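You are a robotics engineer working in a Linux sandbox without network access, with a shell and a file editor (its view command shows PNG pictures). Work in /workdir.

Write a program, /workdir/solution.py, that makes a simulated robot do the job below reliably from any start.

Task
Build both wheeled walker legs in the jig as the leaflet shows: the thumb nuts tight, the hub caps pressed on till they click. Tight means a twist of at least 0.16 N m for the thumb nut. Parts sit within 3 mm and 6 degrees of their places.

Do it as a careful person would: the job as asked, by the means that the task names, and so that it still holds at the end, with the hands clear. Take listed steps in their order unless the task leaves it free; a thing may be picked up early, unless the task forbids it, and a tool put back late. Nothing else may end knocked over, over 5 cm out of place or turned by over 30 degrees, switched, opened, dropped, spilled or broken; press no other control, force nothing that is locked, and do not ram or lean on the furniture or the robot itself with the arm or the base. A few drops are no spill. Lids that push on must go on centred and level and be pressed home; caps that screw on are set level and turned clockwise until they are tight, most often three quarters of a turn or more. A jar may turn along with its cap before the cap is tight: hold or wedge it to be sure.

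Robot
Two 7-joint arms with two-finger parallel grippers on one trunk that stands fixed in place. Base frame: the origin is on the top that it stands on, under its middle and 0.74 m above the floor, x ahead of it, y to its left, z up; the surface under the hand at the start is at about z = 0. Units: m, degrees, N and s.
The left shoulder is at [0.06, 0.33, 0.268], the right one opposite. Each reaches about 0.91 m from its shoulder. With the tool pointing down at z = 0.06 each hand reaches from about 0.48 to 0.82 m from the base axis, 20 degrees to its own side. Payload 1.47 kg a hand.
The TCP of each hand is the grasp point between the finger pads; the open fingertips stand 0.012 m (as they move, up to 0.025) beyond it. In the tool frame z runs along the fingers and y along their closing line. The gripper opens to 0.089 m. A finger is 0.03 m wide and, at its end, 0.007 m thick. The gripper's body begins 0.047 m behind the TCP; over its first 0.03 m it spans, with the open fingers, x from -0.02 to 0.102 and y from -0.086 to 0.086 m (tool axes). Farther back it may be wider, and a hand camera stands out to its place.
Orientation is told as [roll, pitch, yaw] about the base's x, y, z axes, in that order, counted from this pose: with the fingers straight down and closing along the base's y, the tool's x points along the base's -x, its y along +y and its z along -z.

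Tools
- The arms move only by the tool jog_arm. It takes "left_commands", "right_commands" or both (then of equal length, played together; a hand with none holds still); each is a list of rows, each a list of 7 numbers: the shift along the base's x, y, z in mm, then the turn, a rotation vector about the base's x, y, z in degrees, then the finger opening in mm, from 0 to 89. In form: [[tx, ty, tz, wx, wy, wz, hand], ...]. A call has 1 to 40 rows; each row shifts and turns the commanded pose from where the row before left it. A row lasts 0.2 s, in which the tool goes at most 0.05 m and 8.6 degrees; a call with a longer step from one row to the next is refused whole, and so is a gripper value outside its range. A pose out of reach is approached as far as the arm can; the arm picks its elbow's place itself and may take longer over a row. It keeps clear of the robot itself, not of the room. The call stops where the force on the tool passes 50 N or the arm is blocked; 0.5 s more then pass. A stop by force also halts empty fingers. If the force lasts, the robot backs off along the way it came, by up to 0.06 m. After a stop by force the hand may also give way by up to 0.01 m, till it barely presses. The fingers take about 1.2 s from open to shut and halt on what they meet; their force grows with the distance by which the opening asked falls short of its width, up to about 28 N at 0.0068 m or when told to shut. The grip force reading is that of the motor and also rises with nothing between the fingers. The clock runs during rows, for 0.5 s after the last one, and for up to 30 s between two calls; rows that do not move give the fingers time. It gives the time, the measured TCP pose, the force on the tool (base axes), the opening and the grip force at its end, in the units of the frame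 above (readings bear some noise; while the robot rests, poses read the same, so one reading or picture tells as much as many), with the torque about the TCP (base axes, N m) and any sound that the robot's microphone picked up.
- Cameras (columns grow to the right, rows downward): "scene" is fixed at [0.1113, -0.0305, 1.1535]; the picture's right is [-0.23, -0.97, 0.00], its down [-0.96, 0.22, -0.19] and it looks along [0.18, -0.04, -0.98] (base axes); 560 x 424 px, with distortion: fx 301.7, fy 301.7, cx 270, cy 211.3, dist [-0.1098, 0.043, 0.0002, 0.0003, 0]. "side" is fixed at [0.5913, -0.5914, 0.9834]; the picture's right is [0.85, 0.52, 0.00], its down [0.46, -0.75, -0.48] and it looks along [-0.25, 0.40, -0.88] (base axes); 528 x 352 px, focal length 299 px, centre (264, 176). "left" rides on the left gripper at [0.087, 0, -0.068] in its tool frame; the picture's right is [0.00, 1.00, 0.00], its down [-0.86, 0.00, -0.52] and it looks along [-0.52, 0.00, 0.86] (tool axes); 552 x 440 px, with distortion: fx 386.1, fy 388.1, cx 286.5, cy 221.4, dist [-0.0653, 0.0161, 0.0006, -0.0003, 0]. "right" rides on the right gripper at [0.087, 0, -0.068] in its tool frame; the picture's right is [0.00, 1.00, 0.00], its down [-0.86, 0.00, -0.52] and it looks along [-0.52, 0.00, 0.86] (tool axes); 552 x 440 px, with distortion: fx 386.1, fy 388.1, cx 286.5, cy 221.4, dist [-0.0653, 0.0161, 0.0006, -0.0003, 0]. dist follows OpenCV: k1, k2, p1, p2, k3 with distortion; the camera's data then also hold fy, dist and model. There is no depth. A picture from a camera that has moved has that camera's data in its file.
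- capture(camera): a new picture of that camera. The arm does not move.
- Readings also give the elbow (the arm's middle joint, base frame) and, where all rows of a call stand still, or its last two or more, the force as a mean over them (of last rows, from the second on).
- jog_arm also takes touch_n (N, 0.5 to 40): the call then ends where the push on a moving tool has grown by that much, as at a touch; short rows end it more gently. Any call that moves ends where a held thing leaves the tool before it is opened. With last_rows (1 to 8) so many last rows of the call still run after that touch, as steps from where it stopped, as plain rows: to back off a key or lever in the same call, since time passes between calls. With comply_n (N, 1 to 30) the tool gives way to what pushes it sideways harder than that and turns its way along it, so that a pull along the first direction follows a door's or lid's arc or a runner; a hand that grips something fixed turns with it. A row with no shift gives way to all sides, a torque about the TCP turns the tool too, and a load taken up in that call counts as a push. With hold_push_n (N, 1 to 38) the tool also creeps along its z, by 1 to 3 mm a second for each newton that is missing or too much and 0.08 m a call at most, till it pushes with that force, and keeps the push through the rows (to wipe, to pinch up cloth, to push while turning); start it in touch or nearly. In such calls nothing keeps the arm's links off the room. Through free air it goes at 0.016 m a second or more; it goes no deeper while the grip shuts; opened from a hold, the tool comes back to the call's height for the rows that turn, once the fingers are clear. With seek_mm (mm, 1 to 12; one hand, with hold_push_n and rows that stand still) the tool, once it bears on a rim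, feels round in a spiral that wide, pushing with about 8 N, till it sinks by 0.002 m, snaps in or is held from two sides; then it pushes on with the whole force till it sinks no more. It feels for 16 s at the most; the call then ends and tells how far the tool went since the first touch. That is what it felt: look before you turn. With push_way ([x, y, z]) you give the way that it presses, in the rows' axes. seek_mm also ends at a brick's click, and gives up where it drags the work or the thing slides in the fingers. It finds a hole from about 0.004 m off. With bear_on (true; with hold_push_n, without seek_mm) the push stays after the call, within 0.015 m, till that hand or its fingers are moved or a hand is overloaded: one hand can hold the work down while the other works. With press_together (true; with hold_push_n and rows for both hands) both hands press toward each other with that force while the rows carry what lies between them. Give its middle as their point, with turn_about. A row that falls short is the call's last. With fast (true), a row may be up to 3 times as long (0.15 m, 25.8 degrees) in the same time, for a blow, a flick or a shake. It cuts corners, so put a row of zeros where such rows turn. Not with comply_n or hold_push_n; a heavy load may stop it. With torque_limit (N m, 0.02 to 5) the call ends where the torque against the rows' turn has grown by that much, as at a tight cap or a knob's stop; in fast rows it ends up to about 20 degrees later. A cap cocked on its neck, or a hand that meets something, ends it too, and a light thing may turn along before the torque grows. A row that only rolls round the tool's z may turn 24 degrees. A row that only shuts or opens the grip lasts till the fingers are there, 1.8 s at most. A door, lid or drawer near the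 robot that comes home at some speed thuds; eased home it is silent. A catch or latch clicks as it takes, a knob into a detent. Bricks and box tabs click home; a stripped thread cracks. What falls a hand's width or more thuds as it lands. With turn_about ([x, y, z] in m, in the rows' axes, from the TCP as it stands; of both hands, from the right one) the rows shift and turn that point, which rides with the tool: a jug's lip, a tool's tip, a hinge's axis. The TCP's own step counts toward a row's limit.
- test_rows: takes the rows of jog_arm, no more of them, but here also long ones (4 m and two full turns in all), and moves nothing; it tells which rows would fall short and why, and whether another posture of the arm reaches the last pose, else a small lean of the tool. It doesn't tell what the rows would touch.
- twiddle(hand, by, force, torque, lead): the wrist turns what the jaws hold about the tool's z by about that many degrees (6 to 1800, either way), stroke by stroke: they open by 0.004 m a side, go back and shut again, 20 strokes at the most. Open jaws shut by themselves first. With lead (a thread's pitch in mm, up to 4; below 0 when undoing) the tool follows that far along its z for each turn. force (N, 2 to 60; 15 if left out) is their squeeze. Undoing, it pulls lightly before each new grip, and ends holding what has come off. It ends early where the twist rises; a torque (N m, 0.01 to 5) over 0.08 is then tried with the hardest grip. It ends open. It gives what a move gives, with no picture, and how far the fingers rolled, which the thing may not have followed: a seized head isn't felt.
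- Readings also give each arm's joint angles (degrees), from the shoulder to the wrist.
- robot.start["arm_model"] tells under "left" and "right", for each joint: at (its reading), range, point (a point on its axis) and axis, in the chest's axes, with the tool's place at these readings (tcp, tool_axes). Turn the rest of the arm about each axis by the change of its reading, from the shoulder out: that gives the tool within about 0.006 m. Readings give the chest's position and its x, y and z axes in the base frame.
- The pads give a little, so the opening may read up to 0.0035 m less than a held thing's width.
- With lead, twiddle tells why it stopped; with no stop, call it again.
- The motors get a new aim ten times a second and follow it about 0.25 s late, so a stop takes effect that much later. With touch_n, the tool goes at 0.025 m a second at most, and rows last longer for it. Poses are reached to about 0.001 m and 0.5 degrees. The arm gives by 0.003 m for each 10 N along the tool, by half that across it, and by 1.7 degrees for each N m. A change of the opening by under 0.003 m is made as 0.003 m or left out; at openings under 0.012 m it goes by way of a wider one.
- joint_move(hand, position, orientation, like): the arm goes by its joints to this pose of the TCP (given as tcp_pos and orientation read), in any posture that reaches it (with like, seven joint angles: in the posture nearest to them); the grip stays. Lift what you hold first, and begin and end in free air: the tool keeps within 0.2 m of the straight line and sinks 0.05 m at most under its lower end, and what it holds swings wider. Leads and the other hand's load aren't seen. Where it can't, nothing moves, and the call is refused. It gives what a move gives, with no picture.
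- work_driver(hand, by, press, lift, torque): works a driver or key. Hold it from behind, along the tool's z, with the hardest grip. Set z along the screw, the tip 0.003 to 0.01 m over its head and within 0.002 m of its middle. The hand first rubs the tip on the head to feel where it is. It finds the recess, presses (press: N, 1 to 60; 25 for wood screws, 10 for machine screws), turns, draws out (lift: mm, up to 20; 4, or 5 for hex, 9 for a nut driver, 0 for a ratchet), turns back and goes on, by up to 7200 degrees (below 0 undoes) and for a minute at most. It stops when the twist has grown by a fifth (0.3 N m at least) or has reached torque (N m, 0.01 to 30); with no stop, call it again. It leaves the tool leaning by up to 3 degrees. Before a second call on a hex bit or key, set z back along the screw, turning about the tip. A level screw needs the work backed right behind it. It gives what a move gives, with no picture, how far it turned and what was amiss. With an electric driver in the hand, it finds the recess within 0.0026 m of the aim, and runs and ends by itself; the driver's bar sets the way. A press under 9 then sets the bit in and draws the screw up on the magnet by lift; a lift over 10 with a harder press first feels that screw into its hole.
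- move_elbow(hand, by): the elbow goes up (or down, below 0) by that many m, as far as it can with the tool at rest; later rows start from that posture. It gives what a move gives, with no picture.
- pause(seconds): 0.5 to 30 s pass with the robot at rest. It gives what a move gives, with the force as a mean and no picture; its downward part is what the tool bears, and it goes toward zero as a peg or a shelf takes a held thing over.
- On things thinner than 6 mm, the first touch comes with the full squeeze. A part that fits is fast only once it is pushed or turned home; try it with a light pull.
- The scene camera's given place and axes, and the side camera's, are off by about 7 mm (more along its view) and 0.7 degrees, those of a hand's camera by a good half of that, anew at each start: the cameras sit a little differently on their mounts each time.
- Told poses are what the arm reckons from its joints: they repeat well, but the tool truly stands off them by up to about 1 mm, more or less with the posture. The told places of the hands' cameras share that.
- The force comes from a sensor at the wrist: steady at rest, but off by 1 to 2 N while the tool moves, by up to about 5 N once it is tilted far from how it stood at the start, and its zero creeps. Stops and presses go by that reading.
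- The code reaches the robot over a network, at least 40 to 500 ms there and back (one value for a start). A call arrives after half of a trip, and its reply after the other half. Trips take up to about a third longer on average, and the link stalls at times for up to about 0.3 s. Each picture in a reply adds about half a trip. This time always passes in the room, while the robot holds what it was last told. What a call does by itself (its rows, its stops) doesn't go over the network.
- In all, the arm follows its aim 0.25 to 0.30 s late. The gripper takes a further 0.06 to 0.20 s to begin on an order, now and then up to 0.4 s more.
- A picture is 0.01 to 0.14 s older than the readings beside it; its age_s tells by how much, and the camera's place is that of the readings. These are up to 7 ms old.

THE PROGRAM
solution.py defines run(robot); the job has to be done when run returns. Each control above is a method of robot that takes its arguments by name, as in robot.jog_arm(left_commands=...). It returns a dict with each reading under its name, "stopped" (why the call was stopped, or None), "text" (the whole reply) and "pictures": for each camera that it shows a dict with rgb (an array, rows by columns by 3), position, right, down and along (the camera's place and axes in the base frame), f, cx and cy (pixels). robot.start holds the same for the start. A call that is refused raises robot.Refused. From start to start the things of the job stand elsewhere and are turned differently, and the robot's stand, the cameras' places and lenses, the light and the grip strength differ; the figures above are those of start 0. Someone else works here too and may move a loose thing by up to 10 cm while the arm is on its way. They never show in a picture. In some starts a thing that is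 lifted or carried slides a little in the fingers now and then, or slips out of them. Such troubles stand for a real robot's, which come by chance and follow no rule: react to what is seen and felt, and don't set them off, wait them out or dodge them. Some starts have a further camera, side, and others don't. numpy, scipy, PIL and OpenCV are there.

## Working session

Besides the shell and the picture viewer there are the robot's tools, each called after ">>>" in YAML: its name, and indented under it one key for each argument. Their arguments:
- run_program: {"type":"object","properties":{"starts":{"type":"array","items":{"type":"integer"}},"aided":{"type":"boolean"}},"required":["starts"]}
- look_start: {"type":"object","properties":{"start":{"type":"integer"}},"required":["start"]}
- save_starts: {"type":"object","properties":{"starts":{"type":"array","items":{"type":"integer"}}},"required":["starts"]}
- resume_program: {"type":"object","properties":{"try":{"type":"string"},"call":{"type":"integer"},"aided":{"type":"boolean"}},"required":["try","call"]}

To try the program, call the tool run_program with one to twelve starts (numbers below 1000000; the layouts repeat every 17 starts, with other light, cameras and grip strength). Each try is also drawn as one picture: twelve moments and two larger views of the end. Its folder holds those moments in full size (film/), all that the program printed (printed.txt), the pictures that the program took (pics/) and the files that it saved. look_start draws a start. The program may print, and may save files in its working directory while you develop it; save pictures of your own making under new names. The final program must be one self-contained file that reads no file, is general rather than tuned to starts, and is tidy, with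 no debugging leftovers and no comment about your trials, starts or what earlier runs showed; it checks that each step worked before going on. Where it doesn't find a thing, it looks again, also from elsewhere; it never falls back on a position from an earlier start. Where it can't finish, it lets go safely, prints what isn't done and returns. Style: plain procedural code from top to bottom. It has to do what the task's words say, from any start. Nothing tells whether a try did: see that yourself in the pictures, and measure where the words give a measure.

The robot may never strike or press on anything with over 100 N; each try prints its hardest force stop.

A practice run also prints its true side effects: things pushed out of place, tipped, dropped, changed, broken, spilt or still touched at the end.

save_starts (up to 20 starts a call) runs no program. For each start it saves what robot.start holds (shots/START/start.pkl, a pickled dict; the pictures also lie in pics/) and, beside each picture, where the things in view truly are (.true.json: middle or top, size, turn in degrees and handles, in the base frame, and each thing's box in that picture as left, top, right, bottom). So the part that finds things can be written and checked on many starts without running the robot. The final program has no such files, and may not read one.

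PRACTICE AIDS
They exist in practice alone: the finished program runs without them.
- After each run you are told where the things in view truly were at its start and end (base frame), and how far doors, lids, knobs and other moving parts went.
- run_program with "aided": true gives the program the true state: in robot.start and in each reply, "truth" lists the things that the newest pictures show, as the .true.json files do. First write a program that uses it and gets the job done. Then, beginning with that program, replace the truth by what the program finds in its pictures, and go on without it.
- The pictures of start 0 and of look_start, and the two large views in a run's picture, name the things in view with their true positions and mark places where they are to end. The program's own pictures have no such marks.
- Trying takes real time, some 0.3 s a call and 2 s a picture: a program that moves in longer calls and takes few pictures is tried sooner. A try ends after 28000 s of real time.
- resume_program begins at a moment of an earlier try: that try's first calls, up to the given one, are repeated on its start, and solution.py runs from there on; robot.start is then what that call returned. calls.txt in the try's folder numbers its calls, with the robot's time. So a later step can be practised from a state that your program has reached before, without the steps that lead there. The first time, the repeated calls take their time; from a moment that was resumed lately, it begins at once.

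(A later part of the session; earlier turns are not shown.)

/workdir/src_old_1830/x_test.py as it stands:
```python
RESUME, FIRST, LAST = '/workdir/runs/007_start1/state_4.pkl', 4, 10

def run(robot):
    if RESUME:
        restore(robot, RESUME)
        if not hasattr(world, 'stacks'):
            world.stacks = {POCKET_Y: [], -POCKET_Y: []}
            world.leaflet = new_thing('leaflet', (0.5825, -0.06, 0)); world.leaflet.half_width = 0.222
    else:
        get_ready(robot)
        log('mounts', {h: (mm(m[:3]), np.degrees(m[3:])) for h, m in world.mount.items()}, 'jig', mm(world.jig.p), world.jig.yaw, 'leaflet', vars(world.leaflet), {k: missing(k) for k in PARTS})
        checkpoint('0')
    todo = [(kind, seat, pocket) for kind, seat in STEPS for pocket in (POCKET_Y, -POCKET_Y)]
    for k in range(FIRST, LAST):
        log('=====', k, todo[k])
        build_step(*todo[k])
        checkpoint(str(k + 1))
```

```bash
cd /workdir && cat src/e_job.py src/z_dev.py src/x_test.py
```

```text
# ---------------------------------------------------------------- taking a part

SPARE = 0.013
STRADDLE = 0.013


def others(thing):
    return [other for other in world.things if other is not thing]


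def roomy(poses, opening, things):
    """Those of the poses at which the hand is clear of the things, with a penalty where it is only just."""
    if not poses:
        return []
    balls = gripper_balls(opening)
    gaps = table_gap(np.array([balls[:, :3] @ R.T + p for p, R, _ in poses]), balls[:, 3], footprints(things))
    return [(p, R, penalty + 4 * max(1 - gap / 0.014, 0) ** 2) for (p, R, penalty), gap in zip(poses, gaps)
            if gap > 0.0005]


def grasp_poses(thing, tilts):
    """Tool poses to take a thing with: a leg across its tube with the camera away from the axle, others any way."""
    part = PARTS[thing.kind]
    if thing.kind == "leg":
        ways = [(on_thing(thing, (x, 0, 0)), thing.yaw + 180, tilt, 60 * abs(x + 0.01) + tilt / 10)
                for x in np.arange(-0.04, 0.03, 0.01) for tilt in tilts]
    else:
        ways = [(thing.p, yaw, tilt, tilt / 10) for yaw in range(0, 360, 10) for tilt in tilts]
    poses = []
    for foot, yaw, tilt, penalty in ways:
        R = tool_axes(yaw, tilt)
        tips = foot + UP * (part.hold + 0.007 * np.sin(np.radians(tilt))) + R[:, 0] * 0.008 * (tilt > 0)
        poses.append((tips - R[:, 2] * tip_depth(part.width), R, penalty))
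    return poses


def plan_grasp(thing, among, hands=HANDS, tilts=(0,)):
    """The best posture to take a thing from among other things, by the nearer hand if it can."""
    opening = PARTS[thing.kind].width + SPARE
    poses = roomy(grasp_poses(thing, tilts), opening, among)
    kept = world.opening, world.grip
    world.opening, world.grip, plan = dict.fromkeys(HANDS, opening), None, None
    for hand in sorted(hands, key=lambda hand: apart(thing.p, SHOULDER[hand])):
        if poses and (plan is None or plan.cost > 5):
            plan = min(filter(None, (plan, choose_posture(hand, poses, top=HOVER))), key=lambda p: p.cost, default=None)
    world.opening, world.grip = kept
    if plan:
        plan.thing = thing
    return plan


def carrying(grip, foot, yaw):
    """The tool's pose with the held part standing upright at a place."""
    R = spin(yaw) @ grip.axes.T
    return foot - R @ grip.at, R


def foot_of(grip):
    return tcp(grip.hand) + axes_of(grip.hand) @ grip.at


def fit_held(view, grip):
    """The grip with the part where the picture shows it between the fingers.

    Only a leg is long enough to show in one picture how deep and how level it is held.
    """
    def placed(x):
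        return grip.at + x[:3], turn([0, x[3], 0]) @ grip.axes

    def scene(x):
        at, axes = placed(x)
        return [(view, (corners @ axes.T + at) @ view.tool_R.T + view.tool_p, tint)
                for corners, tint in LOOKS[grip.thing.kind]]

    spread = (0.004, 0.0005, 0.004, 0.05) if grip.thing.kind == "leg" else (0.004, 0.0005, 1e-6, 1e-6)
    x, seen, found = fit(scene, np.zeros(4), spread, (12, 6, 3, 2, 2))
    at, axes = placed(x)
    return SimpleNamespace(**{**vars(grip), "at": at, "axes": axes, "match": seen @ found / max(seen.sum(), 1e-6)})


def let_go(hand, kind):
    world.grip = None
    set_fingers(hand, PARTS[kind].width + SPARE)


def descend(hand, p, R, step, force):
    """Goes down to a pose and corrects the way on it; tells whether it got there without meeting anything."""
    for share in (0.4, 1.0):
        if glide(hand, at_height(p, tcp(hand)[2] + share * (p[2] - tcp(hand)[2])), R, step=step, touch_n=force):
            return False
    return True


def take(plan):
    """Goes to a thing, looks at it closely and lifts it; tells whether it did, or has to plan anew."""
    hand, R, kind, part = plan.hand, plan.R, plan.thing.kind, PARTS[plan.thing.kind]
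    grip = SimpleNamespace(hand=hand, at=R.T @ (plan.thing.p - plan.p), axes=R.T @ spin(plan.thing.yaw))
    expected = new_thing(kind, plan.thing.p, plan.thing.yaw)
    set_fingers(hand, 0.089)
    if not travel(plan):
        log("no way")
        return False
    high = look(hand)
    notice(high)
    thing = grip.thing = min(loose(kind), key=lambda other: apart(other.p, expected.p), default=None)
    if thing is None or apart(thing.p, expected.p) > 0.006 or abs(wrap(thing.yaw - expected.yaw)) > 4:
        log("moved", thing and vars(thing))
        return False
    p, R = carrying(grip, thing.p, thing.yaw)
    world.opening[hand] = part.width + SPARE
    if not roomy([(p, R, 0)], part.width + SPARE, others(thing)) or glide(hand, p + UP * (part.height + 0.010), R):
        log("no room")
        return False
    low = look(hand)
    near = refine([low], thing, reaches=(14, 8, 4, 2.5, 2))
    both = refine([high, low], near, rise_spread=0.0005)
    log(kind, hand, "high", mm(thing.p), round(thing.yaw, 2), "low", mm(near.p - thing.p), f"m{near.match:.2f} s{near.seen:.2f}", "both", mm(both.p - thing.p), f"m{both.match:.2f}", true_of(thing))
    if near.match < 0.5 or apart(near.p, thing.p) > 0.003:
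        return False
    p, R = carrying(grip, both.p, both.yaw)
    if not descend(hand, p, R, 0.003, 4):
        log("blocked", mm(tcp(hand) - p))
        return False
    set_fingers(hand, part.width - 0.008)
    if not holds(hand, kind):
        log("bad width", width_of(hand))
        let_go(hand, kind)
        return False
    view = look(hand)
    grip.at = view.tool_R.T @ (both.p - view.tool_p) * [1, 0, 1]
    grip.first = fit_held(view, grip)
    log("gripped", width_of(hand), world.now[hand + "_finger_force"], "at", mm(grip.at), "seen", mm(grip.first.at - grip.at), round(grip.first.match, 2))
    grip.at[0] += (grip.first.at[0] - grip.at[0]) * 0.5
    world.things.remove(thing)
    world.grip = grip
    rises = [0.002, 0.004, 0.006, 0.010]
    rest = max(HOVER - tcp(hand)[2] - sum(rises), 0.001)
    jog(hand, [(UP * step, STILL) for step in rises + [rest / 6] * 6])
    return True


def has_slid(view, grip):
    """Whether the held part is no longer where it was when it was gripped."""
    now = fit_held(view, grip)
    log("   held", mm(now.at - grip.first.at), round(now.match, 2))
    return now.match < 0.6 * grip.first.match or np.linalg.norm(now.at - grip.first.at) > 0.001


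def plan_carry(grip, feet, yaws, among, **options):
    """The best posture to set the held part down in, at one of the places (foot, penalty) and yaws."""
    poses = [(*carrying(grip, foot, yaw), penalty) for foot, penalty in feet for yaw in yaws]
    poses = roomy(poses, PARTS[grip.thing.kind].width + SPARE, among)
    plan = choose_posture(grip.hand, poses, top=HOVER, **options) if poses else None
    if plan:
        plan.foot, plan.yaw = plan.p + plan.R @ grip.at, np.degrees(np.arctan2(*(plan.R @ grip.axes)[1::-1, 0]))
    return plan


# ---------------------------------------------------------------- making room

def axle_of(pocket):
    stack = world.stacks[pocket]
    return on_thing(stack[0], (AXLE_X, 0, 0)) if stack else on_thing(world.jig, (AXLE_X, pocket, 0))


def wheels_to_come():
    return [new_thing("wheel", at_height(axle_of(pocket), dict(STEPS)["wheel"])) for pocket in world.stacks]


def free_round(thing, among):
    """The gap between a thing's rim and other things, as seen from above."""
    rim = np.vstack([rim_of(thing), thing.p]) * [1, 1, 0]
    return table_gap(rim[None], np.zeros(len(rim)), footprints(among))[0]


def put_aside(grip, hands=HANDS):
    """Sets the held part down on a free place of the table from which one of these hands can take it from above."""
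    hand, kind = grip.hand, grip.thing.kind
    reach = 0.135 if kind == "leg" else PARTS[kind].radius
    grid = np.dstack([*np.mgrid[-0.3:0.31:0.03, -0.51:0.52:0.03], np.zeros((21, 35))]).reshape(-1, 3) + world.jig.p
    grid = grid[on_table(grid, reach + 0.04)]
    for _ in range(10):
        among = world.things + wheels_to_come()
        gaps = table_gap(grid[:, None], np.zeros(1), footprints(among)) - min(reach, 0.07)
        feet = [(p, 4 * apart(p, tcp(hand)) + 4 * max(1 - gap / 0.07, 0)
                 + 12 * sum(abs(apart(p, SHOULDER[taker]) - 0.45) ** 2 for taker in hands))
                for p, gap in zip(grid, gaps) if gap > 0.025]
        feet = sorted(feet, key=lambda foot: foot[1])[:25]
        plan = plan_carry(grip, feet, range(0, 360, 20), among)
        if plan is None:
            break
        thing = new_thing(kind, at_height(plan.foot, 0), plan.yaw)
        grid = grid[np.linalg.norm(grid - thing.p, axis=1) > 0.02]
        if free_round(thing, among) < 0.02 or not plan_grasp(thing, among, hands) or not travel(plan):
            continue
        notice(look(hand), but=kind)
        if free_round(thing, world.things) < 0.015:
            continue
        if lower(hand, plan.p[2] + 0.02, 0.005, 4):
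            lower(hand, plan.p[2] - 0.012, 0.001, 3)
        log("put aside", kind, mm(thing.p), "foot", mm(foot_of(grip)))
        if foot_of(grip)[2] < 0.03:
            let_go(hand, kind)
            world.things.append(thing)
            return rise(hand)
    raise Stuck(f"there is no free place to set a {kind} down")


def shaded(thing, wheel):
    """Whether a thing could no longer be taken once a wheel hangs on its axle."""
    if apart(thing.p, wheel.p) > 0.2:
        return False
    among = [other for other in others(thing) if other.built or other.kind != "wheel"]
    return (apart(thing.p, wheel.p) < PARTS["wheel"].radius + PARTS[thing.kind].radius + 0.005
            or not plan_grasp(thing, among + [wheel]))


# ---------------------------------------------------------------- putting a part in its place

def press(hand, p, R, least, most):
    """Pushes straight down until the tool is at a pose and pushes with least, or it clicks, or the push reaches most.

    The loaded arm gives way sideways, which each step takes out. It ends unloaded and tells how far above the pose.
    """
    zero, aim, twisted, sank = force_on(hand), tcp(hand), STILL, 0.0
    world.heard = ""
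    for _ in range(32):
        here, push = tcp(hand), force_on(hand) - zero
        above = here[2] - p[2]
        log("   press", mm(here - p), np.round(push, 1), np.round(twist_to(hand, R), 1), width_of(hand))
        if push[2] > most or above < -0.004 or (above < 0.0008 and push[2] >= least) or "click" in world.heard:
            break
        shift, twist = 0.8 * (p - here + 0.00015 * push), 0.6 * twist_to(hand, R)
        shift[2] = -0.002 - min(0.0001 * max(push[2], 0) + min(sank, max(above, 0)), 0.0003 * (most - push[2]))
        if move_by(hand, shift, twist, 0.002):
            return above
        aim, twisted, sank = aim + shift, twisted + twist, max(here[2] - tcp(hand)[2], 0)
    if push[2] > 3:
        move_by(hand, here - aim, -twisted, 0.003)
    return above


def wring_down(hand, p):
    """Works a tight part down its axle to a height by twisting it to and fro under a light push."""
    for _ in range(12):
        here = tcp(hand)
        if here[2] < p[2]:
            break
        swings = (rolls(-90) + rolls(90)) * (1 if here[2] < p[2] + 0.010 else 2)
        jog(hand, [((p - here) * [0.5, 0.5, 0], STILL)] + rolls(45) + swings + rolls(-45), hold_push_n=9)
        log("   wrung", mm(tcp(hand) - p), force_on(hand), world.now[hand + "_wrist_torque"], width_of(hand))
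        if here[2] - tcp(hand)[2] < 0.001:
            break


def press_home(hand, thing, R):
    """Presses a part down its axle with the fingertips, one on each side of it; tells how far above its seat it ends."""
    part = PARTS[thing.kind]
    glide(hand, tcp(hand) + UP * (part.height - part.hold + 0.008), R)
    set_fingers(hand, STRADDLE)
    p = thing.p + UP * (part.height + tip_depth(STRADDLE))
    glide(hand, at_height(p, tcp(hand)[2] - 0.003), R, step=0.003)
    lower(hand, p[2] - 0.004, 0.002, 3)
    return press(hand, p, R, 42 if thing.kind == "cap" else 12, 42)


def in_place(hand, thing):
    """Lifts the hand off a part and sees whether that sits where it should."""
    glide(hand, at_height(tcp(hand), AXLE_TOP + 0.055))
    world.opening[hand] = 0.089
    glide(hand, at_height(tcp(hand), HOVER))
    seen = refine([look(hand)], thing, LOOKS[thing.kind][:None if thing.kind == "leg" else 1])
    log(thing.kind, "in place?", mm(seen.p - thing.p), round(seen.yaw - thing.yaw, 2), f"m{seen.match:.2f} s{seen.seen:.2f}", true_of(thing))
    good = seen.match > 0.5 and apart(seen.p, thing.p) < 0.003 and abs(seen.yaw - thing.yaw) < 2
    if good and thing.kind == "leg":
        thing.p, thing.yaw = seen.p, seen.yaw
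    return good


def lay_leg(grip, pocket, seat):
    """Lays the held leg between the blocks of a pocket; tells whether it lies there."""
    hand, leg = grip.hand, grip.thing
    foot = on_thing(world.jig, (0, pocket, seat))
    plan = plan_carry(grip, [(foot, 0)], [world.jig.yaw], world.things)
    if not plan or not travel(plan):
        return put_aside(grip, [OTHER[hand]])
    for _ in range(3):
        glide(hand, *carrying(grip, foot + UP * 0.05, world.jig.yaw))
        now = fit_held(look(hand), grip)
        log("   held", mm(now.at - grip.at), round(now.match, 2), np.round(Rotation.from_matrix(now.axes @ grip.axes.T).as_rotvec(degrees=True), 2))
        if now.match < 0.6:
            break
        grip.at, grip.axes = now.at * [1, 0, 1], now.axes
        for over in (0.028, 0.018):
            glide(hand, *carrying(grip, foot + UP * over, world.jig.yaw), step=0.008)
        lower(hand, tcp(hand)[2] - 0.021, 0.001, 4)
        log("leg down", mm(foot_of(grip) - foot), force_on(hand), world.now[hand + "_wrist_torque"])
        if foot_of(grip)[2] < seat + 0.0025:
            let_go(hand, "leg")
            leg.p, leg.yaw = foot, world.jig.yaw
            return in_place(hand, leg)
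    return put_aside(grip)


def find_axle(views, pocket):
    """The foot of the leg under an axle, from what shows of the axle and of the last part on it."""
    leg, top = world.stacks[pocket][0], world.stacks[pocket][-1]
    lift = UP * (top.p[2] - leg.p[2])
    shapes = [(corners + lift, tint) for corners, tint in LOOKS[top.kind][:1] if top is not leg]
    if top.kind == "nut":
        shapes += [(corners + lift, tint) for corners, tint in LOOKS["nut"][1:]]
    else:
        shapes += [(lathe((0.004, lift[2] + PARTS[top.kind].height), (0.004, AXLE_TOP - 0.0015), (0.0029, AXLE_TOP)), None),
                   (circle(0.0029, AXLE_TOP), None)]
    return refine(views, new_thing("axle", axle_of(pocket)), shapes, reaches=(6, 3, 2, 2), rise_spread=0.0005)


def over_axle(grip, pocket, seat):
    """Brings the held part just over an axle's tip and gives the tool's pose with it seated, or None if it slid."""
    hand, kind = grip.hand, grip.thing.kind
    top = axle_of(pocket) + UP * AXLE_TOP
    p, R = carrying(grip, top + UP * 0.022, grip.yaw)
    views = []
    for back in (0.062, 0.0)[:1 if kind in ("wheel", "cap") else 2]:
        glide(hand, p - R[:, 0] * back, R)
        views.append(look(hand))
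    if has_slid(views[-1], grip):
        return None
    axle = find_axle(views, pocket)
    log("axle", mm(R.T @ (axle.p - axle_of(pocket))), f"m{axle.match:.2f} s{axle.seen:.2f}", mm(axle.p))
    if axle.match < 0.35 or apart(axle.p, top) > 0.005:
        raise Stuck("an axle is not where it should be")
    for over in (0.016, 0.009, 0.005):
        p, R = carrying(grip, at_height(axle.p, top[2] + over), grip.yaw)
        glide(hand, p, R, step=0.015 if over > 0.01 else 0.004)
    log("   approach", mm(tcp(hand) - p), np.round(twist_to(hand, R), 2))
    return carrying(grip, at_height(axle.p, seat), grip.yaw)


def roll_room(hand):
    """How far the tool can roll anticlockwise and clockwise where it stands."""
    room = []
    for way in (1, -1):
        q, angle = joints_of(hand), 0
        while angle < 320:
            q, found = solve_joints(hand, tcp(hand), spin(way * (angle + 10)) @ axes_of(hand), q, 6)
            if not found[0] or abs(q[0, 6]) > 160 or arm_gap(hand, q, [joints_of(OTHER[hand])])[0] < 0.008:
                break
            angle += 10
        room.append(angle)
    return room


def screw_down(hand, p):
    """Turns the nut in the fingers down its thread stroke by stroke, gripping anew at p; gives the twist it took."""
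    world.grip, R, shut = None, axes_of(hand), world.opening[hand]
    back, ahead = roll_room(hand)
    back = min(back, 320 - ahead)
    angle, zero, twist, snug = 0.0, world.now[hand + "_wrist_torque"][2], 0.0, 0
    log("roll room", back, ahead, joints_of(hand))
    for _ in range(70):
        if angle > ahead - 8 or snug == 1:
            stroke = min(angle + back, 110 if snug else 360)
            jog(hand, [(STILL, STILL, PARTS["nut"].width + 0.009)]
                + [((p - tcp(hand)) / 3, twist_to(hand, spin(-angle) @ R) / 3)] * 3 + rolls(-stroke) + [(STILL, STILL, shut)])
            angle -= stroke
        if not holds(hand, "nut"):
            break
        if snug:
            jog(hand, [(STILL, -UP * 3)] * 2)
            angle, snug = angle + 6, snug + 1
        else:
            stopped = jog(hand, [(-UP * 0.0015, STILL)] + rolls(ahead - angle), torque_limit=0.1)
            angle = (wrap(twist_to(hand, R)[2] - angle + 20) % 360) + angle - 20 if stopped else ahead
            snug = int(bool(stopped))
        twist = world.now[hand + "_wrist_torque"][2] - zero
        log("   stroke", round(angle), snug, f"twist {twist:.2f}", mm(tcp(hand) - p), force_on(hand), world.now[hand + "_wrist_torque"], width_of(hand), joints_of(hand))
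        if snug < 2 or snug % 4 == 0: look(hand); log("   ", true_of(new_thing("nut", p)))
        if snug > 1 and twist > 0.22 or snug > 14:
            break
        if snug > 4 and twist < 0.04:
            snug = 0
    return twist


def thread(grip, pocket, seat):
    """Puts the held part on an axle and brings it home; tells whether it is there."""
    hand, thing, kind, stack = grip.hand, grip.thing, grip.thing.kind, world.stacks[pocket]
    foot, rolling = at_height(axle_of(pocket), seat), {"nut": 180, "bearing": 60}.get(kind, 0)
    beside = [other for other in world.things if other not in stack[1:]]
    plan = plan_carry(grip, [(foot, 0)], range(0, 360, 10), beside, wrist_room=20 + min(rolling, 90), rolling=rolling)
    if not plan or not travel(plan, rolling):
        return put_aside(grip, [OTHER[hand]])
    grip.yaw = plan.yaw
    tip = axle_of(pocket)[2] + AXLE_TOP
    for _ in range(4):
        seated = over_axle(grip, pocket, seat)
        if seated is None:
            return put_aside(grip)
        p, R = seated
        lower(hand, p[2] + tip - 0.010 - seat, 0.001, 3)
        log("entered", mm(foot_of(grip) - at_height(p + R @ grip.at, 0)), force_on(hand))
        if foot_of(grip)[2] < tip - {"spacer": 0.004, "bearing": 0.0007, "wheel": 0.008, "nut": 0.0007, "cap": 0.008}[kind]:
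            break
        glide(hand, at_height(tcp(hand), tcp(hand)[2] + 0.022))
    else:
        return put_aside(grip)
    thing.p = at_height(p + R @ grip.at, seat)
    if kind == "nut":
        twist = screw_down(hand, at_height(thing.p, p[2] + 0.001))
        let_go(hand, kind)
        return in_place(hand, thing) and twist > 0.17
    if kind == "bearing":
        under = stack[-1].p[2] + PARTS[stack[-1].kind].height - PARTS[kind].hold
        wring_down(hand, p + UP * (max(under - seat, 0) + 0.002))
    else:
        if tcp(hand)[2] > p[2] + 0.012:
            glide(hand, p + UP * 0.008, R, step=0.004, touch_n=5)
        lower(hand, p[2] - 0.002, 0.001, 4)
    above = tcp(hand)[2] - p[2]
    log("let go", mm(tcp(hand) - p), force_on(hand))
    let_go(hand, kind)
    if kind in ("bearing", "cap") or above > 0.0012:
        above = press_home(hand, thing, R)
        log("pressed", mm(above), "click" in world.heard)
    return in_place(hand, thing) and abs(above) < (0.0045 if kind == "cap" else 0.003)


# ---------------------------------------------------------------- the job

def next_plan(kind, pocket):
    """Which thing to take next for a step, and whether it is only to be put aside."""
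    if not loose(kind):
        survey([kind], [], near=world.lost_at.get(kind))
    if not loose(kind):
        raise Stuck(f"a {kind} cannot be found")
    for tilts in ((0,), (20, 30, 40, 50)):
        plans = list(filter(None, (plan_grasp(thing, others(thing), tilts=tilts) for thing in loose(kind))))
        if plans:
            break
    else:
        raise Stuck(f"no {kind} is within reach")
    plan = min(plans, key=lambda plan: plan.cost + 8 * apart(plan.thing.p, axle_of(pocket)))
    if kind == "wheel":
        wheel = wheels_to_come()[list(world.stacks).index(pocket)]
        for thing in others(plan.thing):
            if not thing.built and thing.kind != "board" and shaded(thing, wheel):
                aside = plan_grasp(thing, others(thing)) or plan_grasp(thing, others(thing), tilts=(20, 30, 40, 50))
                if aside:
                    return aside, True
    return plan, tilts != (0,)


def build_step(kind, seat, pocket):
    """Fits one part, and tries again where it was moved, slipped or did not go home."""
    for _ in range(10):
        plan, aside = next_plan(kind, pocket)
        hand = plan.hand
        try:
            if take(plan):
                grip = world.grip
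                if aside:
                    put_aside(grip)
                elif (lay_leg if kind == "leg" else thread)(grip, pocket, seat):
                    grip.thing.built = True
                    world.stacks[pocket].append(grip.thing)
                    world.things.append(grip.thing)
                    return
                elif missing(kind) > 0:
                    raise Stuck("not in place")
        except Dropped:
            world.lost_at[plan.thing.kind] = at_height(tcp(hand), 0)
            log("DROPPED", mm(tcp(hand)))
            let_go(hand, plan.thing.kind)
            rise(hand)
            set_fingers(hand, 0.089)
            view = look(hand)
            notice(view)
            survey([plan.thing.kind], [view], near=world.lost_at[plan.thing.kind], rounds=4)
        rise(hand)
    raise Stuck(f"a {kind} could not be fitted")


def get_ready(robot):
    world.robot, world.now, world.heard, world.grip = robot, robot.start, "", None
    world.rng, world.things, world.lost_at = np.random.default_rng(0), [], {}
    world.stacks = {POCKET_Y: [], -POCKET_Y: []}
    world.opening, world.mount = dict.fromkeys(HANDS, 0.089), dict.fromkeys(HANDS, np.zeros(6))
    first = {camera: make_view(picture, camera) for camera, picture in robot.start["pictures"].items()}
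    world.jig = find_jig(list(first.values()))
    world.leaflet = new_thing("leaflet", on_thing(world.jig, (0.17, 0, 0)))
    world.leaflet.half_width = 0.30
    views = calibrate("left") + calibrate("right")
    views = [mounted(first[hand], world.mount[hand]) for hand in HANDS] + views
    find_leaflet()
    for view in views:
        notice(view)
    survey(list(PARTS), views)


# ================================================================ development hooks
import pickle, time, os
np.set_printoptions(precision=4, suppress=True, linewidth=200)
NAME = {'walker leg': 'leg', 'spacer': 'spacer', 'ball bearing': 'bearing', 'walker wheel': 'wheel', 'thumb nut': 'nut',
        'hub cap': 'cap', 'left parts board': 'board', 'right parts board': 'board'}
DEV = SimpleNamespace(n=0, calls=0, truth=[], t0=time.time())


def log(*a):
    print(f"[{DEV.calls} t{world.now.get('clock', 0):.0f} r{time.time() - DEV.t0:.0f}]", *a, flush=True)


def mm(v):
    return np.round(np.asarray(v, float) * 1000, 2).tolist()


_call = call
def call(name, **arguments):
    DEV.calls += 1
    try:
        return _call(name, **arguments)
    finally:
        r = world.now
        extra = {k: v for k, v in r.items() if not k.startswith(('left_', 'right_', 'chest', 'head', 'stop')) and 'joints allow' not in k and k not in ('text', 'clock', 'pictures', 'truth')}
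        if (r['stopped'] and 'changed by as much' not in r['stopped']) or extra:
            log('   ', name, 'stopped:', (r['stopped'] or '')[:90], extra)


def look(hand):
    call("pause", seconds=0.5)
    DEV.calls += 1
    r = world.robot.capture(camera=hand)
    DEV.truth = r.get('truth', [])
    v = make_view(r["pictures"][hand], hand)
    v.n = DEV.calls
    d = dict(vars(v)); d['rgb'] = r["pictures"][hand]['rgb']; d['clear'] = np.packbits(v.clear > 0); d['truth'] = DEV.truth
    d['now'] = {k: x for k, x in world.now.items() if k not in ('pictures', 'arm_model')}
    if SAVE_VIEWS:
        pickle.dump(d, open(f'view_{DEV.calls:04d}.pkl', 'wb'))
    return v


def true_of(thing):
    c = [t for t in DEV.truth if NAME.get(t['name']) == thing.kind]
    if not c:
        return None
    t = min(c, key=lambda t: apart(t['centre'], thing.p))
    return f"true {t['centre'][:2]} z{t['foot_top_z']} tilt {t['tilt']} yaw {t['yaw']}"


def plain(x):
    if isinstance(x, SimpleNamespace):
        return ('ns', type(x).__name__, {k: plain(v) for k, v in vars(x).items()})
    if isinstance(x, list):
        return [plain(v) for v in x]
    if isinstance(x, dict):
        return {k: plain(v) for k, v in x.items()}
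    return x


def unplain(x):
    if isinstance(x, tuple) and x and isinstance(x[0], str) and x[0] == 'ns':
        return (Thing if x[1] == 'Thing' else SimpleNamespace)(**{k: unplain(v) for k, v in x[2].items()})
    if isinstance(x, list):
        return [unplain(v) for v in x]
    if isinstance(x, dict):
        return {k: unplain(v) for k, v in x.items()}
    return x


def checkpoint(tag):
    log('CHECKPOINT', tag)
    state = {k: plain(v) for k, v in vars(world).items() if k not in ('robot', 'now', 'heard', 'grip')}
    pickle.dump((DEV.calls, state), open(f'state_{tag}.pkl', 'wb'))


def restore(robot, path):
    DEV.calls, state = pickle.load(open(path, 'rb'))
    vars(world).update({k: unplain(v) for k, v in state.items()})
    world.robot, world.now, world.heard, world.grip = robot, robot.start, '', None
    world.lost_at = getattr(world, 'lost_at', {})
    for pocket, stack in world.stacks.items():
        stack[:] = [min((t for t in world.things if t.kind == s.kind and t.built), key=lambda t: np.linalg.norm(t.p - s.p)) for s in stack]


SAVE_VIEWS = True
RESUME, FIRST, LAST = '/workdir/runs/007_start1/state_4.pkl', 4, 14

def run(robot):
    if RESUME:
        restore(robot, RESUME)
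    else:
        get_ready(robot)
        log('mounts', {h: (mm(m[:3]), np.degrees(m[3:])) for h, m in world.mount.items()}, 'jig', mm(world.jig.p), world.jig.yaw, 'leaflet', vars(world.leaflet), {k: missing(k) for k in PARTS})
        checkpoint('0')
    todo = [(kind, seat, pocket) for kind, seat in STEPS for pocket in (POCKET_Y, -POCKET_Y)]
    for k in range(FIRST, LAST):
        log('=====', k, todo[k])
        try:
            build_step(*todo[k])
        except Stuck as why:
            log('STUCK', why)
            return
        checkpoint(str(k + 1))
```

```bash
cd /workdir && cat src/c_vision.py src/d_find.py
```

```text
# ---------------------------------------------------------------- pictures

CAMERA_AT = np.array([0.0866, 0.0, -0.068])
CAMERA_AXES = np.array([[0, -0.8562, -0.5166], [1, 0, 0], [0, -0.5166, 0.8562]])
CAMERA_AXES /= np.linalg.norm(CAMERA_AXES, axis=0)

# Weights on the logarithms of red, green and blue.
RED, YELLOW, BLUE = np.array([1.0, -1, 0]), np.array([0.5, 0.5, -1]), np.array([-1.0, 0, 1])
BRIGHT, WHITE = np.ones(3) / 3, np.array([0.0, 0, 1])


def circle(radius, z, count=40):
    a = np.arange(count) * 2 * np.pi / count
    return np.c_[radius * np.cos(a), radius * np.sin(a), np.full(count, z)]


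def lathe(*rings):
    return np.vstack([circle(radius, z) for radius, z in rings])


def box(x0, x1, y0, y1, z0, z1):
    return np.array([[x, y, z] for x in (x0, x1) for y in (y0, y1) for z in (z0, z1)], float)


def jig_blocks():
    """The corners of the twelve red blocks, each with its lead-in towards the leg."""
    def block(inner, sign, a, b, order):
        profile = [(0, 0.012), (0.0108, 0.012), (0.0108, 0.0258), (0.0028, 0.0258), (0, 0.0219)]
        return np.array([[inner + sign * u, w, z] for u, z in profile for w in (a, b)])[:, order]

    blocks = []
    for y in (-POCKET_Y, POCKET_Y):
        for s in (-1, 1):
            blocks.append(block(y + s * 0.0169, s, -0.1296, -0.0999, [1, 0, 2]))
            blocks.append(block(y + s * 0.0149, s, 0.1113, 0.1329, [1, 0, 2]))
        blocks.append(block(-0.1357, -1, y - 0.0119, y + 0.0119, [0, 1, 2]))
        blocks.append(block(0.1360, 1, y - 0.0098, y + 0.0098, [0, 1, 2]))
    return blocks


# Each look is a list of convex shapes, with the tint that is stronger inside than outside.
LOOKS = {
    "jig": [(box(-PLATE[0], PLATE[0], -PLATE[1], PLATE[1], 0, PLATE[2]), -BLUE)] + [(b, RED) for b in jig_blocks()],
    "leg": [(circle(0.0034, 0.0266, 16) + [x, 0, 0], -BRIGHT) for x in HOLES_X],
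    "spacer": [(lathe((0.0079, 0), (0.0079, 0.012)), None), (circle(0.0045, 0.012), -BRIGHT)],
    "bearing": [(circle(0.0093, 0.007), RED), (circle(0.0064, 0.007), -RED)],
    "wheel": [(circle(0.0506, 0.0248, 80), -BRIGHT), (circle(0.005, 0.0305), -BRIGHT)],
    "nut": [(lathe((0.0128, 0.003), (0.0128, 0.0126)), YELLOW), (circle(0.0041, 0.0126), -BRIGHT)],
    "cap": [(lathe((0.023, 0), (0.0229, 0.0224), (0.0219, 0.024)), BLUE)],
    "board": [(box(-0.085, 0.085, -0.0275, 0.0275, 0, 0.012), -BLUE)],
    "leaflet": [(np.array([[x, y, z] for x, z in ((0, 0.002), (0.188, 0.265)) for y in (-0.21, 0.21)]), BRIGHT)],
}


def project(view, points):
    """The pixels of points in the base frame."""
    local = (np.asarray(points) - view.p) @ view.R
    depth = np.maximum(local[..., 2], 1e-3)
    x, y, k = np.clip(local[..., 0] / depth, -3, 3), np.clip(local[..., 1] / depth, -3, 3), view.dist
    r2 = x * x + y * y
    gain = 1 + r2 * (k[0] + r2 * k[1])
    return view.centre + view.focal * np.stack([x * gain + 2 * k[2] * x * y + k[3] * (r2 + 2 * x * x),
                                                y * gain + k[2] * (r2 + 2 * y * y) + 2 * k[3] * x * y], -1)


def pixels(image, uv, outside=0.0):
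    uv = np.asarray(uv, np.float32)
    grid = uv if uv.ndim == 3 else uv.reshape(1, -1, 2)
    values = cv2.remap(image, grid[..., 0], grid[..., 1], cv2.INTER_LINEAR, borderValue=(outside,) * 3)
    return values if uv.ndim == 3 else values[0]


def mounted(view, mount):
    """The view with its camera placed on the tool by the given correction."""
    return SimpleNamespace(**{**vars(view), "p": view.tool_p + view.tool_R @ (CAMERA_AT + mount[:3]),
                              "R": view.tool_R @ CAMERA_AXES @ turn(mount[3:])})


def robot_mask(view, hand):
    """1 where the robot does not stand in the picture's way."""
    clear = np.ones(view.rgb.shape[:2], np.uint8)
    clear[:3], clear[-3:], clear[:, :3], clear[:, -3:] = 0, 0, 0, 0
    balls = [MAST_BALLS[(np.linalg.norm(MAST_BALLS[:, :3] - view.p, axis=1) > 0.2) | (hand in HANDS)]]
    for arm in HANDS:
        centres, radii, link = arm_balls(arm, joints_of(arm), with_load=False)
        balls.append(np.c_[centres[0], radii][(link < 5) | (arm != hand)])
    sphere = lathe((0.55, -0.9), (0.9, -0.55), (1.05, 0), (0.9, 0.55), (0.55, 0.9))[::3]
    shapes = [ball[:3] + sphere * ball[3] for ball in np.vstack(balls)]
    if hand in HANDS:
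        half, tip = width_of(hand) / 2, tip_depth(width_of(hand))
        for s in (-1, 1):
            for reach, front, back in ((0.009, 0.002, -0.02), (0.015, -0.016, -0.045), (0.04, -0.034, -0.06)):
                finger = box(-0.0175, 0.0175, s * (half - 0.002), s * (half + reach), tip + back, tip + front)
                shapes.append(finger @ view.tool_R.T + view.tool_p)
    for shape in shapes:
        shape = shape[(shape - view.p) @ view.R[:, 2] > 0.02]
        if len(shape) > 3:
            cv2.fillConvexPoly(clear, cv2.convexHull(project(view, shape).round().astype(np.int32)), 0)
    return clear.astype(np.float32)


def make_view(picture, camera):
    """A picture with its camera's place, taken at the present readings."""
    axes = Rotation.from_matrix(np.array([picture["right"], picture["down"], picture["along"]], float).T)
    view = SimpleNamespace(
        rgb=cv2.GaussianBlur(np.asarray(picture["rgb"], np.float32), (0, 0), 0.6), camera=camera,
        p=np.array(picture["position"], float), R=axes.as_matrix(),
        focal=np.array([picture["f"], picture.get("fy", picture["f"])]),
        centre=np.array([picture["cx"], picture["cy"]]), dist=np.array(picture.get("dist", np.zeros(5))))
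    if camera in HANDS:
        view.tool_p, view.tool_R = tcp(camera), view.R @ CAMERA_AXES.T
        view = mounted(view, world.mount[camera])
    view.clear = robot_mask(view, camera)
    return view


def look(hand):
    call("pause", seconds=0.5)
    return make_view(world.robot.capture(camera=hand)["pictures"][hand], hand)


# ---------------------------------------------------------------- fitting outlines to edges

def outline(view, corners):
    """Points along a convex shape's outline, as weights on its corners, and their outward normals."""
    uv = project(view, corners)
    first = cv2.convexHull(uv.astype(np.float32), returnPoints=False)[:, 0]
    second = np.roll(first, -1)
    sides = uv[second] - uv[first]
    lengths = np.linalg.norm(sides, axis=1) + 1e-9
    ends = np.cumsum(lengths)
    along = np.linspace(0, ends[-1], int(np.clip(ends[-1] / 2.5, 16, 120)), endpoint=False)
    side = np.minimum(np.searchsorted(ends, along, "right"), len(first) - 1)
    share = ((ends[side] - along) / lengths[side])[:, None]
    pick = np.eye(len(corners))
    weights = share * pick[first[side]] + (1 - share) * pick[second[side]]
    return weights, np.c_[sides[side, 1], -sides[side, 0]] / lengths[side, None]


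def find_edges(view, uv, normals, tint, reach):
    """Where the tint falls off along each normal, in pixels; by how much; and whether that is in view."""
    steps = np.arange(-reach - 2, reach + 2.01, 0.5)
    line = uv[:, None] + steps[:, None] * normals[:, None]
    rgb = pixels(view.rgb, line)
    log = np.log(rgb + 4)
    fall = log[:, 2:-6] - log[:, 6:-2]
    fall = np.linalg.norm(fall, axis=2) if tint is None else fall @ tint
    best = np.argmax(fall * (1 - 0.4 * (steps[4:-4] / reach) ** 2), 1)
    rows = np.arange(len(uv))
    across = rgb[rows[:, None], best[:, None] + np.arange(9)]
    jump = across[:, 0] - across[:, -1]
    inside = np.einsum("nkc,nc->nk", across - across[:, -1:], jump) / (np.sum(jump * jump, 1)[:, None] + 1e-6)
    offsets = steps[best] + 0.5 * (np.clip(inside, 0, 1).sum(1) - 0.5)
    return offsets, fall[rows, best], pixels(view.clear, line).min(1) > 0.99


def fit(scene, start, spread, reaches):
    """Fits numbers so that the shapes which scene(numbers) lists as (view, corners, tint) lie on their edges.

    Gives the numbers, and for each shape the share of its outline that is in view and the share found there.
    """
    start, spread = np.array(start, float), np.array(spread, float)
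    x = start.copy()
    for reach in reaches:
        marks, in_view = [], []
        for view, corners, tint in scene(x):
            weights, normals = outline(view, corners)
            uv = project(view, weights @ corners)
            offsets, strength, seen = find_edges(view, uv, normals, tint, reach)
            keep = seen & (strength > 0.07)
            marks.append((weights[keep], normals[keep], (uv + offsets[:, None] * normals)[keep]))
            in_view.append((seen.mean(), max(seen.sum(), 1)))

        def misses(numbers):
            return [np.sum((project(view, weights @ corners) - edges) * normals, 1) if len(edges) else np.zeros(0)
                    for (view, corners, _), (weights, normals, edges) in zip(scene(numbers), marks)]

        miss = np.concatenate(misses(x))
        slopes = np.array([np.concatenate(misses(x + 1e-3 * nudge)) - miss for nudge in np.diag(spread)]).T * 1e3
        step = np.zeros(len(x))
        for _ in range(6):
            trust = 4 / (1 + ((miss + slopes @ step) / (0.22 * reach)) ** 2)
            step = -np.linalg.solve(slopes.T @ (slopes * trust[:, None]) + np.eye(len(x)),
                                    slopes.T @ (trust * miss) + (x - start) / spread)
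        x = x + spread * step
    found = [np.sum(np.abs(miss) < 0.9) / count for miss, (_, count) in zip(misses(x), in_view)]
    return x, np.array([share for share, _ in in_view]), np.array(found)


def refine(views, thing, shapes=None, reaches=(8, 4, 2.5, 2), rise_spread=1e-6):
    """The thing fitted to the views, with the share of its outline that was found as its match."""
    shapes = LOOKS[thing.kind] if shapes is None else shapes

    def scene(x):
        placed = [(corners @ spin(x[3]).T + x[:3], tint) for corners, tint in shapes]
        return [(view, corners, tint) for view in views for corners, tint in placed]

    turned = thing.kind in ("jig", "leg", "board", "leaflet")
    x, seen, found = fit(scene, [*thing.p, thing.yaw], [0.005, 0.005, rise_spread, 3 if turned else 1e-6], reaches)
    fitted = new_thing(thing.kind, x[:3], x[3])
    fitted.seen, fitted.match = seen.mean(), float(seen @ found / max(seen.sum(), 1e-6))
    return fitted


# ---------------------------------------------------------------- spotting things in a picture

CELL = 0.0015


def ring_probes(inner, outer, tint, scale, count=12):
    return [(a[:2], b[:2], tint / scale) for a, b in zip(circle(inner, 0, count), circle(outer, 0, count))]


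def border_probes(half_x, half_y, margin, tint, scale):
    probes = []
    for s in (-1, 1):
        probes += [((x, s * (half_y - margin)), (x, s * (half_y + margin)), tint / scale)
                   for x in np.linspace(margin - half_x, half_x - margin, 6)]
        probes += [((s * (half_x - margin), y), (s * (half_x + margin), y), tint / scale)
                   for y in np.linspace(margin - half_y, half_y - margin, 4)]
    return probes


def leg_probes():
    holes = [((x, 0), (x + s * 0.009, 0), -BRIGHT / 0.5) for x in HOLES_X for s in (-1, 1)]
    return holes + [((x, s * 0.007), (x, s * 0.034), -BRIGHT / 0.3) for x in (-0.128, -0.102, 0.122) for s in (-1, 1)]


def jig_probes():
    middles = [block.mean(0)[:2] for block in jig_blocks()]
    blocks = [(m, (np.sign(m[0]) * 0.085, m[1]), RED / 0.35) for m in middles]
    return border_probes(*PLATE[:2], 0.014, -BLUE, 0.35) + 2 * blocks


# The height at which a thing is sought, its possible yaws, and pairs of points of which the first has more of a tint.
PROBES = {
    "jig": (0.020, np.arange(-16, 17, 2), jig_probes()),
    "board": (0.012, np.arange(0, 180, 5), border_probes(0.085, 0.0275, 0.009, -BLUE, 0.5)),
    "leg": (0.0266, np.arange(0, 360, 3), leg_probes()),
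    "wheel": (0.025, [0], ring_probes(0.042, 0.056, -BRIGHT, 0.5, 24)),
    "cap": (0.022, [0], ring_probes(0.015, 0.040, BLUE, 0.5)),
    "nut": (0.011, [0], ring_probes(0.009, 0.022, YELLOW, 0.5) + ring_probes(0, 0.009, -BRIGHT, 0.4, 4)),
    "bearing": (0.007, [0], ring_probes(0.0078, 0.0145, RED, 0.2) + ring_probes(0.0078, 0.003, RED, 0.2, 8)),
    "spacer": (0.012, [0], ring_probes(0.006, 0.014, WHITE, 0.2) + ring_probes(0.006, 0, WHITE, 0.4, 6)),
}


def in_plain_view(view, points):
    """Whether points are in the picture, near enough, not seen at a flat angle and not behind the robot."""
    rays = points - view.p
    distance = np.linalg.norm(rays, axis=-1)
    steep = (-rays[..., 2] > 0.55 * distance) & (rays @ view.R[:, 2] > 0.6 * distance)
    return steep & (pixels(view.clear, project(view, points)) > 0.99)


def spot(view, kind, foot=0.0, least=0.6, area=None):
    """Places in a picture that look like a kind of thing standing at a height, best first.

    area is the (lowest, highest) x and y of the thing's middle; else all that the camera sees is searched.
    """
    height, yaws, probes = PROBES[kind]
    margin = int(max(np.linalg.norm(point) for probe in probes for point in probe[:2]) / CELL) + 2
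    if area is None:
        coarse = np.dstack([*np.mgrid[-0.3:1.0:0.02, -1.0:1.0:0.02], np.full((65, 100), foot + height)])
        seen = coarse[in_plain_view(view, coarse)][:, :2]
        if not len(seen):
            return []
        area = seen.min(0) - 0.02, seen.max(0) + 0.02
    xs, ys = (low + CELL * np.arange(-margin, margin + (high - low) / CELL) for low, high in zip(*area))
    points = np.dstack([*np.meshgrid(xs, ys, indexing="ij"), np.full((len(xs), len(ys)), foot + height)])
    log = np.log(pixels(view.rgb, project(view, points)) + 4)
    plain = in_plain_view(view, points)
    tints = {tuple(tint): np.where(plain, log @ tint, np.nan).astype(np.float32) for _, _, tint in probes}

    def shifted(tint, point, yaw):
        i, j = margin + np.round(spin(yaw)[:2, :2] @ point / CELL).astype(int)
        return tints[tuple(tint)][i:i + len(xs) - 2 * margin, j:j + len(ys) - 2 * margin]

    best = np.zeros((len(xs) - 2 * margin, len(ys) - 2 * margin), np.float32)
    best_yaw = best.copy()
    for yaw in yaws:
        total, count = np.zeros_like(best), np.zeros_like(best)
        for inside, outside, tint in probes:
            contrast = np.clip(shifted(tint, inside, yaw) - shifted(tint, outside, yaw), -1, 1)
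            known = contrast == contrast
            np.add(total, contrast, out=total, where=known)
            count += known
        score = cv2.GaussianBlur(total / np.maximum(count, (0.4 if kind == "jig" else 0.9) * len(probes)), (0, 0), 0.7)
        best_yaw[score > best], best = yaw, np.maximum(best, score)
    things = []
    while best.max() > least and len(things) < 6:
        i, j = np.unravel_index(np.argmax(best), best.shape)
        things.append(new_thing(kind, (xs[i + margin], ys[j + margin], foot), best_yaw[i, j]))
        things[-1].score = float(best[i, j])
        cv2.circle(best, (int(j), int(i)), int(0.6 * margin), 0, -1)
    return things


def find_jig(views):
    """The jig, from the picture that shows it best."""
    area = [0.1, -0.4], [0.7, 0.4]
    seen = [(jig.score + 0.1 * (view.camera in HANDS), k, jig)
            for k, view in enumerate(views) for jig in spot(view, "jig", least=0.8, area=area)[:1]]
    if not seen:
        return None
    _, k, jig = max(seen)
    if views[k].camera in HANDS:
        jig = refine(views[k:k + 1], jig, reaches=(12, 8, 4, 2.5), rise_spread=0.006)
    return new_thing("jig", at_height(jig.p, 0), jig.yaw)


# ---------------------------------------------------------------- knowing where things lie

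def loose(kind):
    return [thing for thing in world.things if thing.kind == kind and not thing.built]


def missing(kind):
    return PARTS[kind].count - sum(thing.kind == kind for thing in world.things)


def over_jig(points, margin=0.0):
    return (np.abs(seen_from(world.jig, points)[..., :2]) < PLATE[:2] + margin).all(-1)


def on_table(points, margin=0.0):
    """Whether points lie over the table, and not over the leaflet or the robot's feet."""
    x, y, _ = np.moveaxis(points - world.jig.p, -1, 0)
    inside = (x > TABLE_NEAR + margin) & (x < TABLE_FAR - margin) & (np.abs(y) < TABLE_SIDE - margin)
    u, v, _ = np.moveaxis(seen_from(world.leaflet, points), -1, 0)
    inside &= (u < -margin) | (np.abs(v) > 0.21 + margin)
    for foot, radius in ((SHOULDER["left"], 0.06), (SHOULDER["right"], 0.06), (np.zeros(3), 0.04)):
        inside &= np.linalg.norm((points - foot)[..., :2], axis=-1) > radius + margin
    return inside


def behind_leaflet(view, points):
    """Whether the leaflet stands between the camera and points."""
    way = view.p + np.linspace(0.3, 1, 15).reshape(-1, *[1] * np.ndim(points)) * (points - view.p)
    x, y, z = np.moveaxis(seen_from(world.leaflet, way), -1, 0)
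    return ((np.abs(y) < 0.215) & (z < 0.27) & (0.587 * z < 0.81 * x + 0.005)).any(0)


def rim_of(thing, margin=0.0):
    """Points round a thing, at its top."""
    part, half = PARTS[thing.kind], {"leg": 0.12, "board": 0.06}.get(thing.kind, 0)
    ring = circle(part.radius + margin, part.height, 12)
    return on_thing(thing, ring + np.sign(ring) * [half, 0, 0])


def shows(view, thing):
    rim = rim_of(thing, 0.006)
    return in_plain_view(view, rim).all() and not behind_leaflet(view, rim).any()


def sightings(view, kind, foot, area=None):
    """The things of a kind that a hand's picture shows beyond doubt."""
    things = []
    for guess in spot(view, kind, foot, 0.72, area):
        if on_table(guess.p) and not behind_leaflet(view, guess.p):
            thing = refine([view], guess)
            if thing.match > (0.85 if kind == "leg" else 0.6) and thing.seen > 0.7:
                things.append(thing)
    return things


def support(p):
    """The height of the table, or of the jig or a board, at a place."""
    on_board = any((np.abs(seen_from(board, p)[:2]) < (0.085, 0.0275)).all() for board in loose("board"))
    return PLATE[2] if on_board or over_jig(p) else 0.0


def strays(view, kind):
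    """Small things of a kind that lie anywhere and are not known yet."""
    known = [thing.p + UP * PARTS[thing.kind].height / 2 for thing in world.things
             if thing.kind not in ("board", "leg") and (thing.built or thing.kind != "wheel")]
    found = []
    for foot in (PLATE[2], 0.0):
        for thing in sightings(view, kind, foot):
            middle = thing.p + UP * PARTS[kind].height / 2
            ray = (middle - view.p) / np.linalg.norm(middle - view.p)
            if support(thing.p) == foot and all(np.linalg.norm(np.cross(p - middle, ray)) > 0.012 for p in known):
                known.append(middle)
                found.append(thing)
    return sorted(found, key=lambda thing: -thing.match)


def notice(view, but=None):
    """Brings the list of things up to date with a hand's picture, but for the kind that the hand holds."""
    for kind in ("board", "leg", "wheel", "cap", "nut", "bearing", "spacer"):
        fresh = []
        if kind == but or (not loose(kind) and missing(kind) == 0):
            continue
        if kind in ("bearing", "spacer"):
            pegs = [on_thing(board, (k * PEG_PITCH, 0, PEG_SEAT)) for board in loose("board") for k in (-1, 0, 1)]
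            for peg in pegs:
                fresh += sightings(view, kind, PEG_SEAT, (peg[:2] - 0.008, peg[:2] + 0.008))[:1]
        else:
            fresh = [thing for thing in sightings(view, kind, 0.0) if not over_jig(thing.p)]
        for thing in loose(kind):
            if any(apart(thing.p, other.p) < 2 * PARTS[kind].radius for other in fresh):
                world.things.remove(thing)
            elif shows(view, thing):
                again = refine([view], thing)
                if again.match > 0.45:
                    thing.p, thing.yaw = again.p, again.yaw
                else:
                    world.things.remove(thing)
                    world.lost_at[kind] = thing.p
        world.things += fresh
        for thing in loose(kind)[:max(-missing(kind), 0)]:
            world.things.remove(thing)
        if kind in world.lost_at and kind not in ("board", "leg", "wheel") and missing(kind) > 0:
            world.things += strays(view, kind)[:missing(kind)]


# ---------------------------------------------------------------- looking round

def best_plan(hands, poses, **options):
    plans = [choose_posture(hand, poses, **options) for hand in hands]
    return min((plan for plan in plans if plan), key=lambda plan: plan.cost, default=None)


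def calibrate(hand):
    """Finds how the camera sits on a hand from views of the jig all round, and gives those views."""
    views = []
    set_fingers(hand, 0.089)
    for z, first in ((HOVER, 0), (0.09, 60)):
        for yaw in range(first, 360, 120):
            poses = [(on_thing(world.jig, (x, y, z)), tool_axes(yaw + more), 20 * abs(x + 0.04) + abs(more) / 15)
                     for x in (-0.04, -0.01, 0.02) for y in (-0.02, 0.02) for more in (-30, -15, 0, 15, 30)]
            plan = choose_posture(hand, poses, top=HOVER)
            if plan and travel(plan) and not glide(hand, plan.p, plan.R):
                views.append(look(hand))
    rise(hand)
    if len(views) < 3:
        raise Stuck(f"the {hand} hand cannot look at the jig")

    def scene(x):
        placed = [(corners @ spin(x[8]).T + [x[6], x[7], 0], tint) for corners, tint in LOOKS["jig"]]
        return [(moved, corners, tint) for moved in (mounted(view, x[:6]) for view in views) for corners, tint in placed]

    spread = [0.006] * 3 + [0.012] * 3 + [0.006, 0.006, 1.0]
    x, seen, found = fit(scene, [*np.zeros(6), *world.jig.p[:2], world.jig.yaw], spread, (20, 14, 9, 5, 3, 2, 2))
    if seen @ found < 0.6 * seen.sum():
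        raise Stuck(f"the {hand} camera's views do not fit the jig")
    world.mount[hand], world.jig = x[:6], new_thing("jig", (x[6], x[7], 0), x[8])
    return [mounted(view, x[:6]) for view in views]


def find_leaflet():
    """Looks at the leaflet behind the jig, which until then counts as wide enough to cover any place of it."""
    middle = on_thing(world.leaflet, (0.1, 0, 0.13))
    for _ in range(2):
        poses = []
        for p in on_thing(world.jig, world.rng.uniform([-0.15, -0.15, 0.26], [0.0, 0.15, 0.42], (60, 3))):
            x, y, z = middle - p
            tilt = 24 - np.degrees(np.arctan2(np.hypot(x, y), -z))
            poses.append((p, tool_axes(np.degrees(np.arctan2(y, x)), tilt), 10 * abs(y) + 30 * max(0.4 - np.hypot(x, z), 0)))
        plan = best_plan(HANDS, poses)
        if plan and travel(plan):
            view = look(plan.hand)
            guesses = [new_thing("leaflet", on_thing(world.jig, (x, y, 0)))
                       for x in (0.175, 0.195) for y in np.arange(-0.1, 0.11, 0.02)]
            fits = [refine([view], guess, reaches=(14, 8, 4, 2.5)) for guess in guesses]
            leaflet = max(fits, key=lambda leaflet: leaflet.match * leaflet.seen)
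            log("leaflet", sorted({(round(f.p[1], 2), round(f.match, 2), round(f.seen, 2)) for f in fits}, key=lambda r: -r[1] * r[2])[:5], [t["centre"] for t in DEV.truth if "leaflet" in t["name"]])
            rivals = [other for other in fits if apart(other.p, leaflet.p) > 0.02]
            if leaflet.match * leaflet.seen > max([0.4] + [other.match * other.seen + 0.04 for other in rivals]):
                world.leaflet, leaflet.half_width = leaflet, 0.222
                return


def survey(kinds, views, near=None, rounds=18):
    """Looks at the parts of the table that the views show least, until no thing of these kinds is missing."""
    grid = np.dstack([*np.mgrid[-0.42:0.4:0.03, -0.6:0.61:0.03], np.zeros((28, 41))]).reshape(-1, 3) + world.jig.p
    grid = grid[on_table(grid, 0.01)]
    if near is None:
        x, y, _ = (grid - world.jig.p).T
        likely = np.exp(-(x / 0.3) ** 4 - (y / 0.55) ** 4) * ~over_jig(grid) + 0.01
    else:
        likely = np.exp(-np.sum((grid - near)[:, :2] ** 2, 1) / 0.15 ** 2) + 0.02
    stands = [(at_height(p, z), tool_axes(yaw)) for p in grid[::7] for z in (0.22, 0.29) for yaw in range(0, 360, 30)]
    aims = np.array([p - R[:, 0] * 0.3 * (p[2] - 0.15) for p, R in stands])
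    covers = np.exp(-(np.sum((aims[:, None] - grid)[..., :2] ** 2, 2) / 0.15 ** 2) ** 2)
    for _ in range(rounds):
        sought = [kind for kind in kinds if missing(kind) > 0]
        if not sought:
            return
        ring = circle(0.09 if {"leg", "board", "wheel"} & set(sought) else 0.03, 0.02, 8) + grid[:, None]
        times = sum((in_plain_view(view, ring) & ~behind_leaflet(view, ring)).all(1) for view in views)
        gain = covers @ (likely * 0.1 ** times)
        gain /= gain.max()
        plan = None
        for least in (0.75, 0.45, 0.2):
            good = np.flatnonzero(gain > least)
            plan = plan or best_plan(HANDS, [(*stands[k], 8 * (1 - gain[k])) for k in good])
        if plan is None:
            return
        likely = likely * (1 - 0.5 * np.exp(-np.sum((grid - plan.p)[:, :2] ** 2, 1) / 0.12 ** 2))
        set_fingers(plan.hand, 0.089)
        if travel(plan):
            views.append(look(plan.hand))
            notice(views[-1])
```

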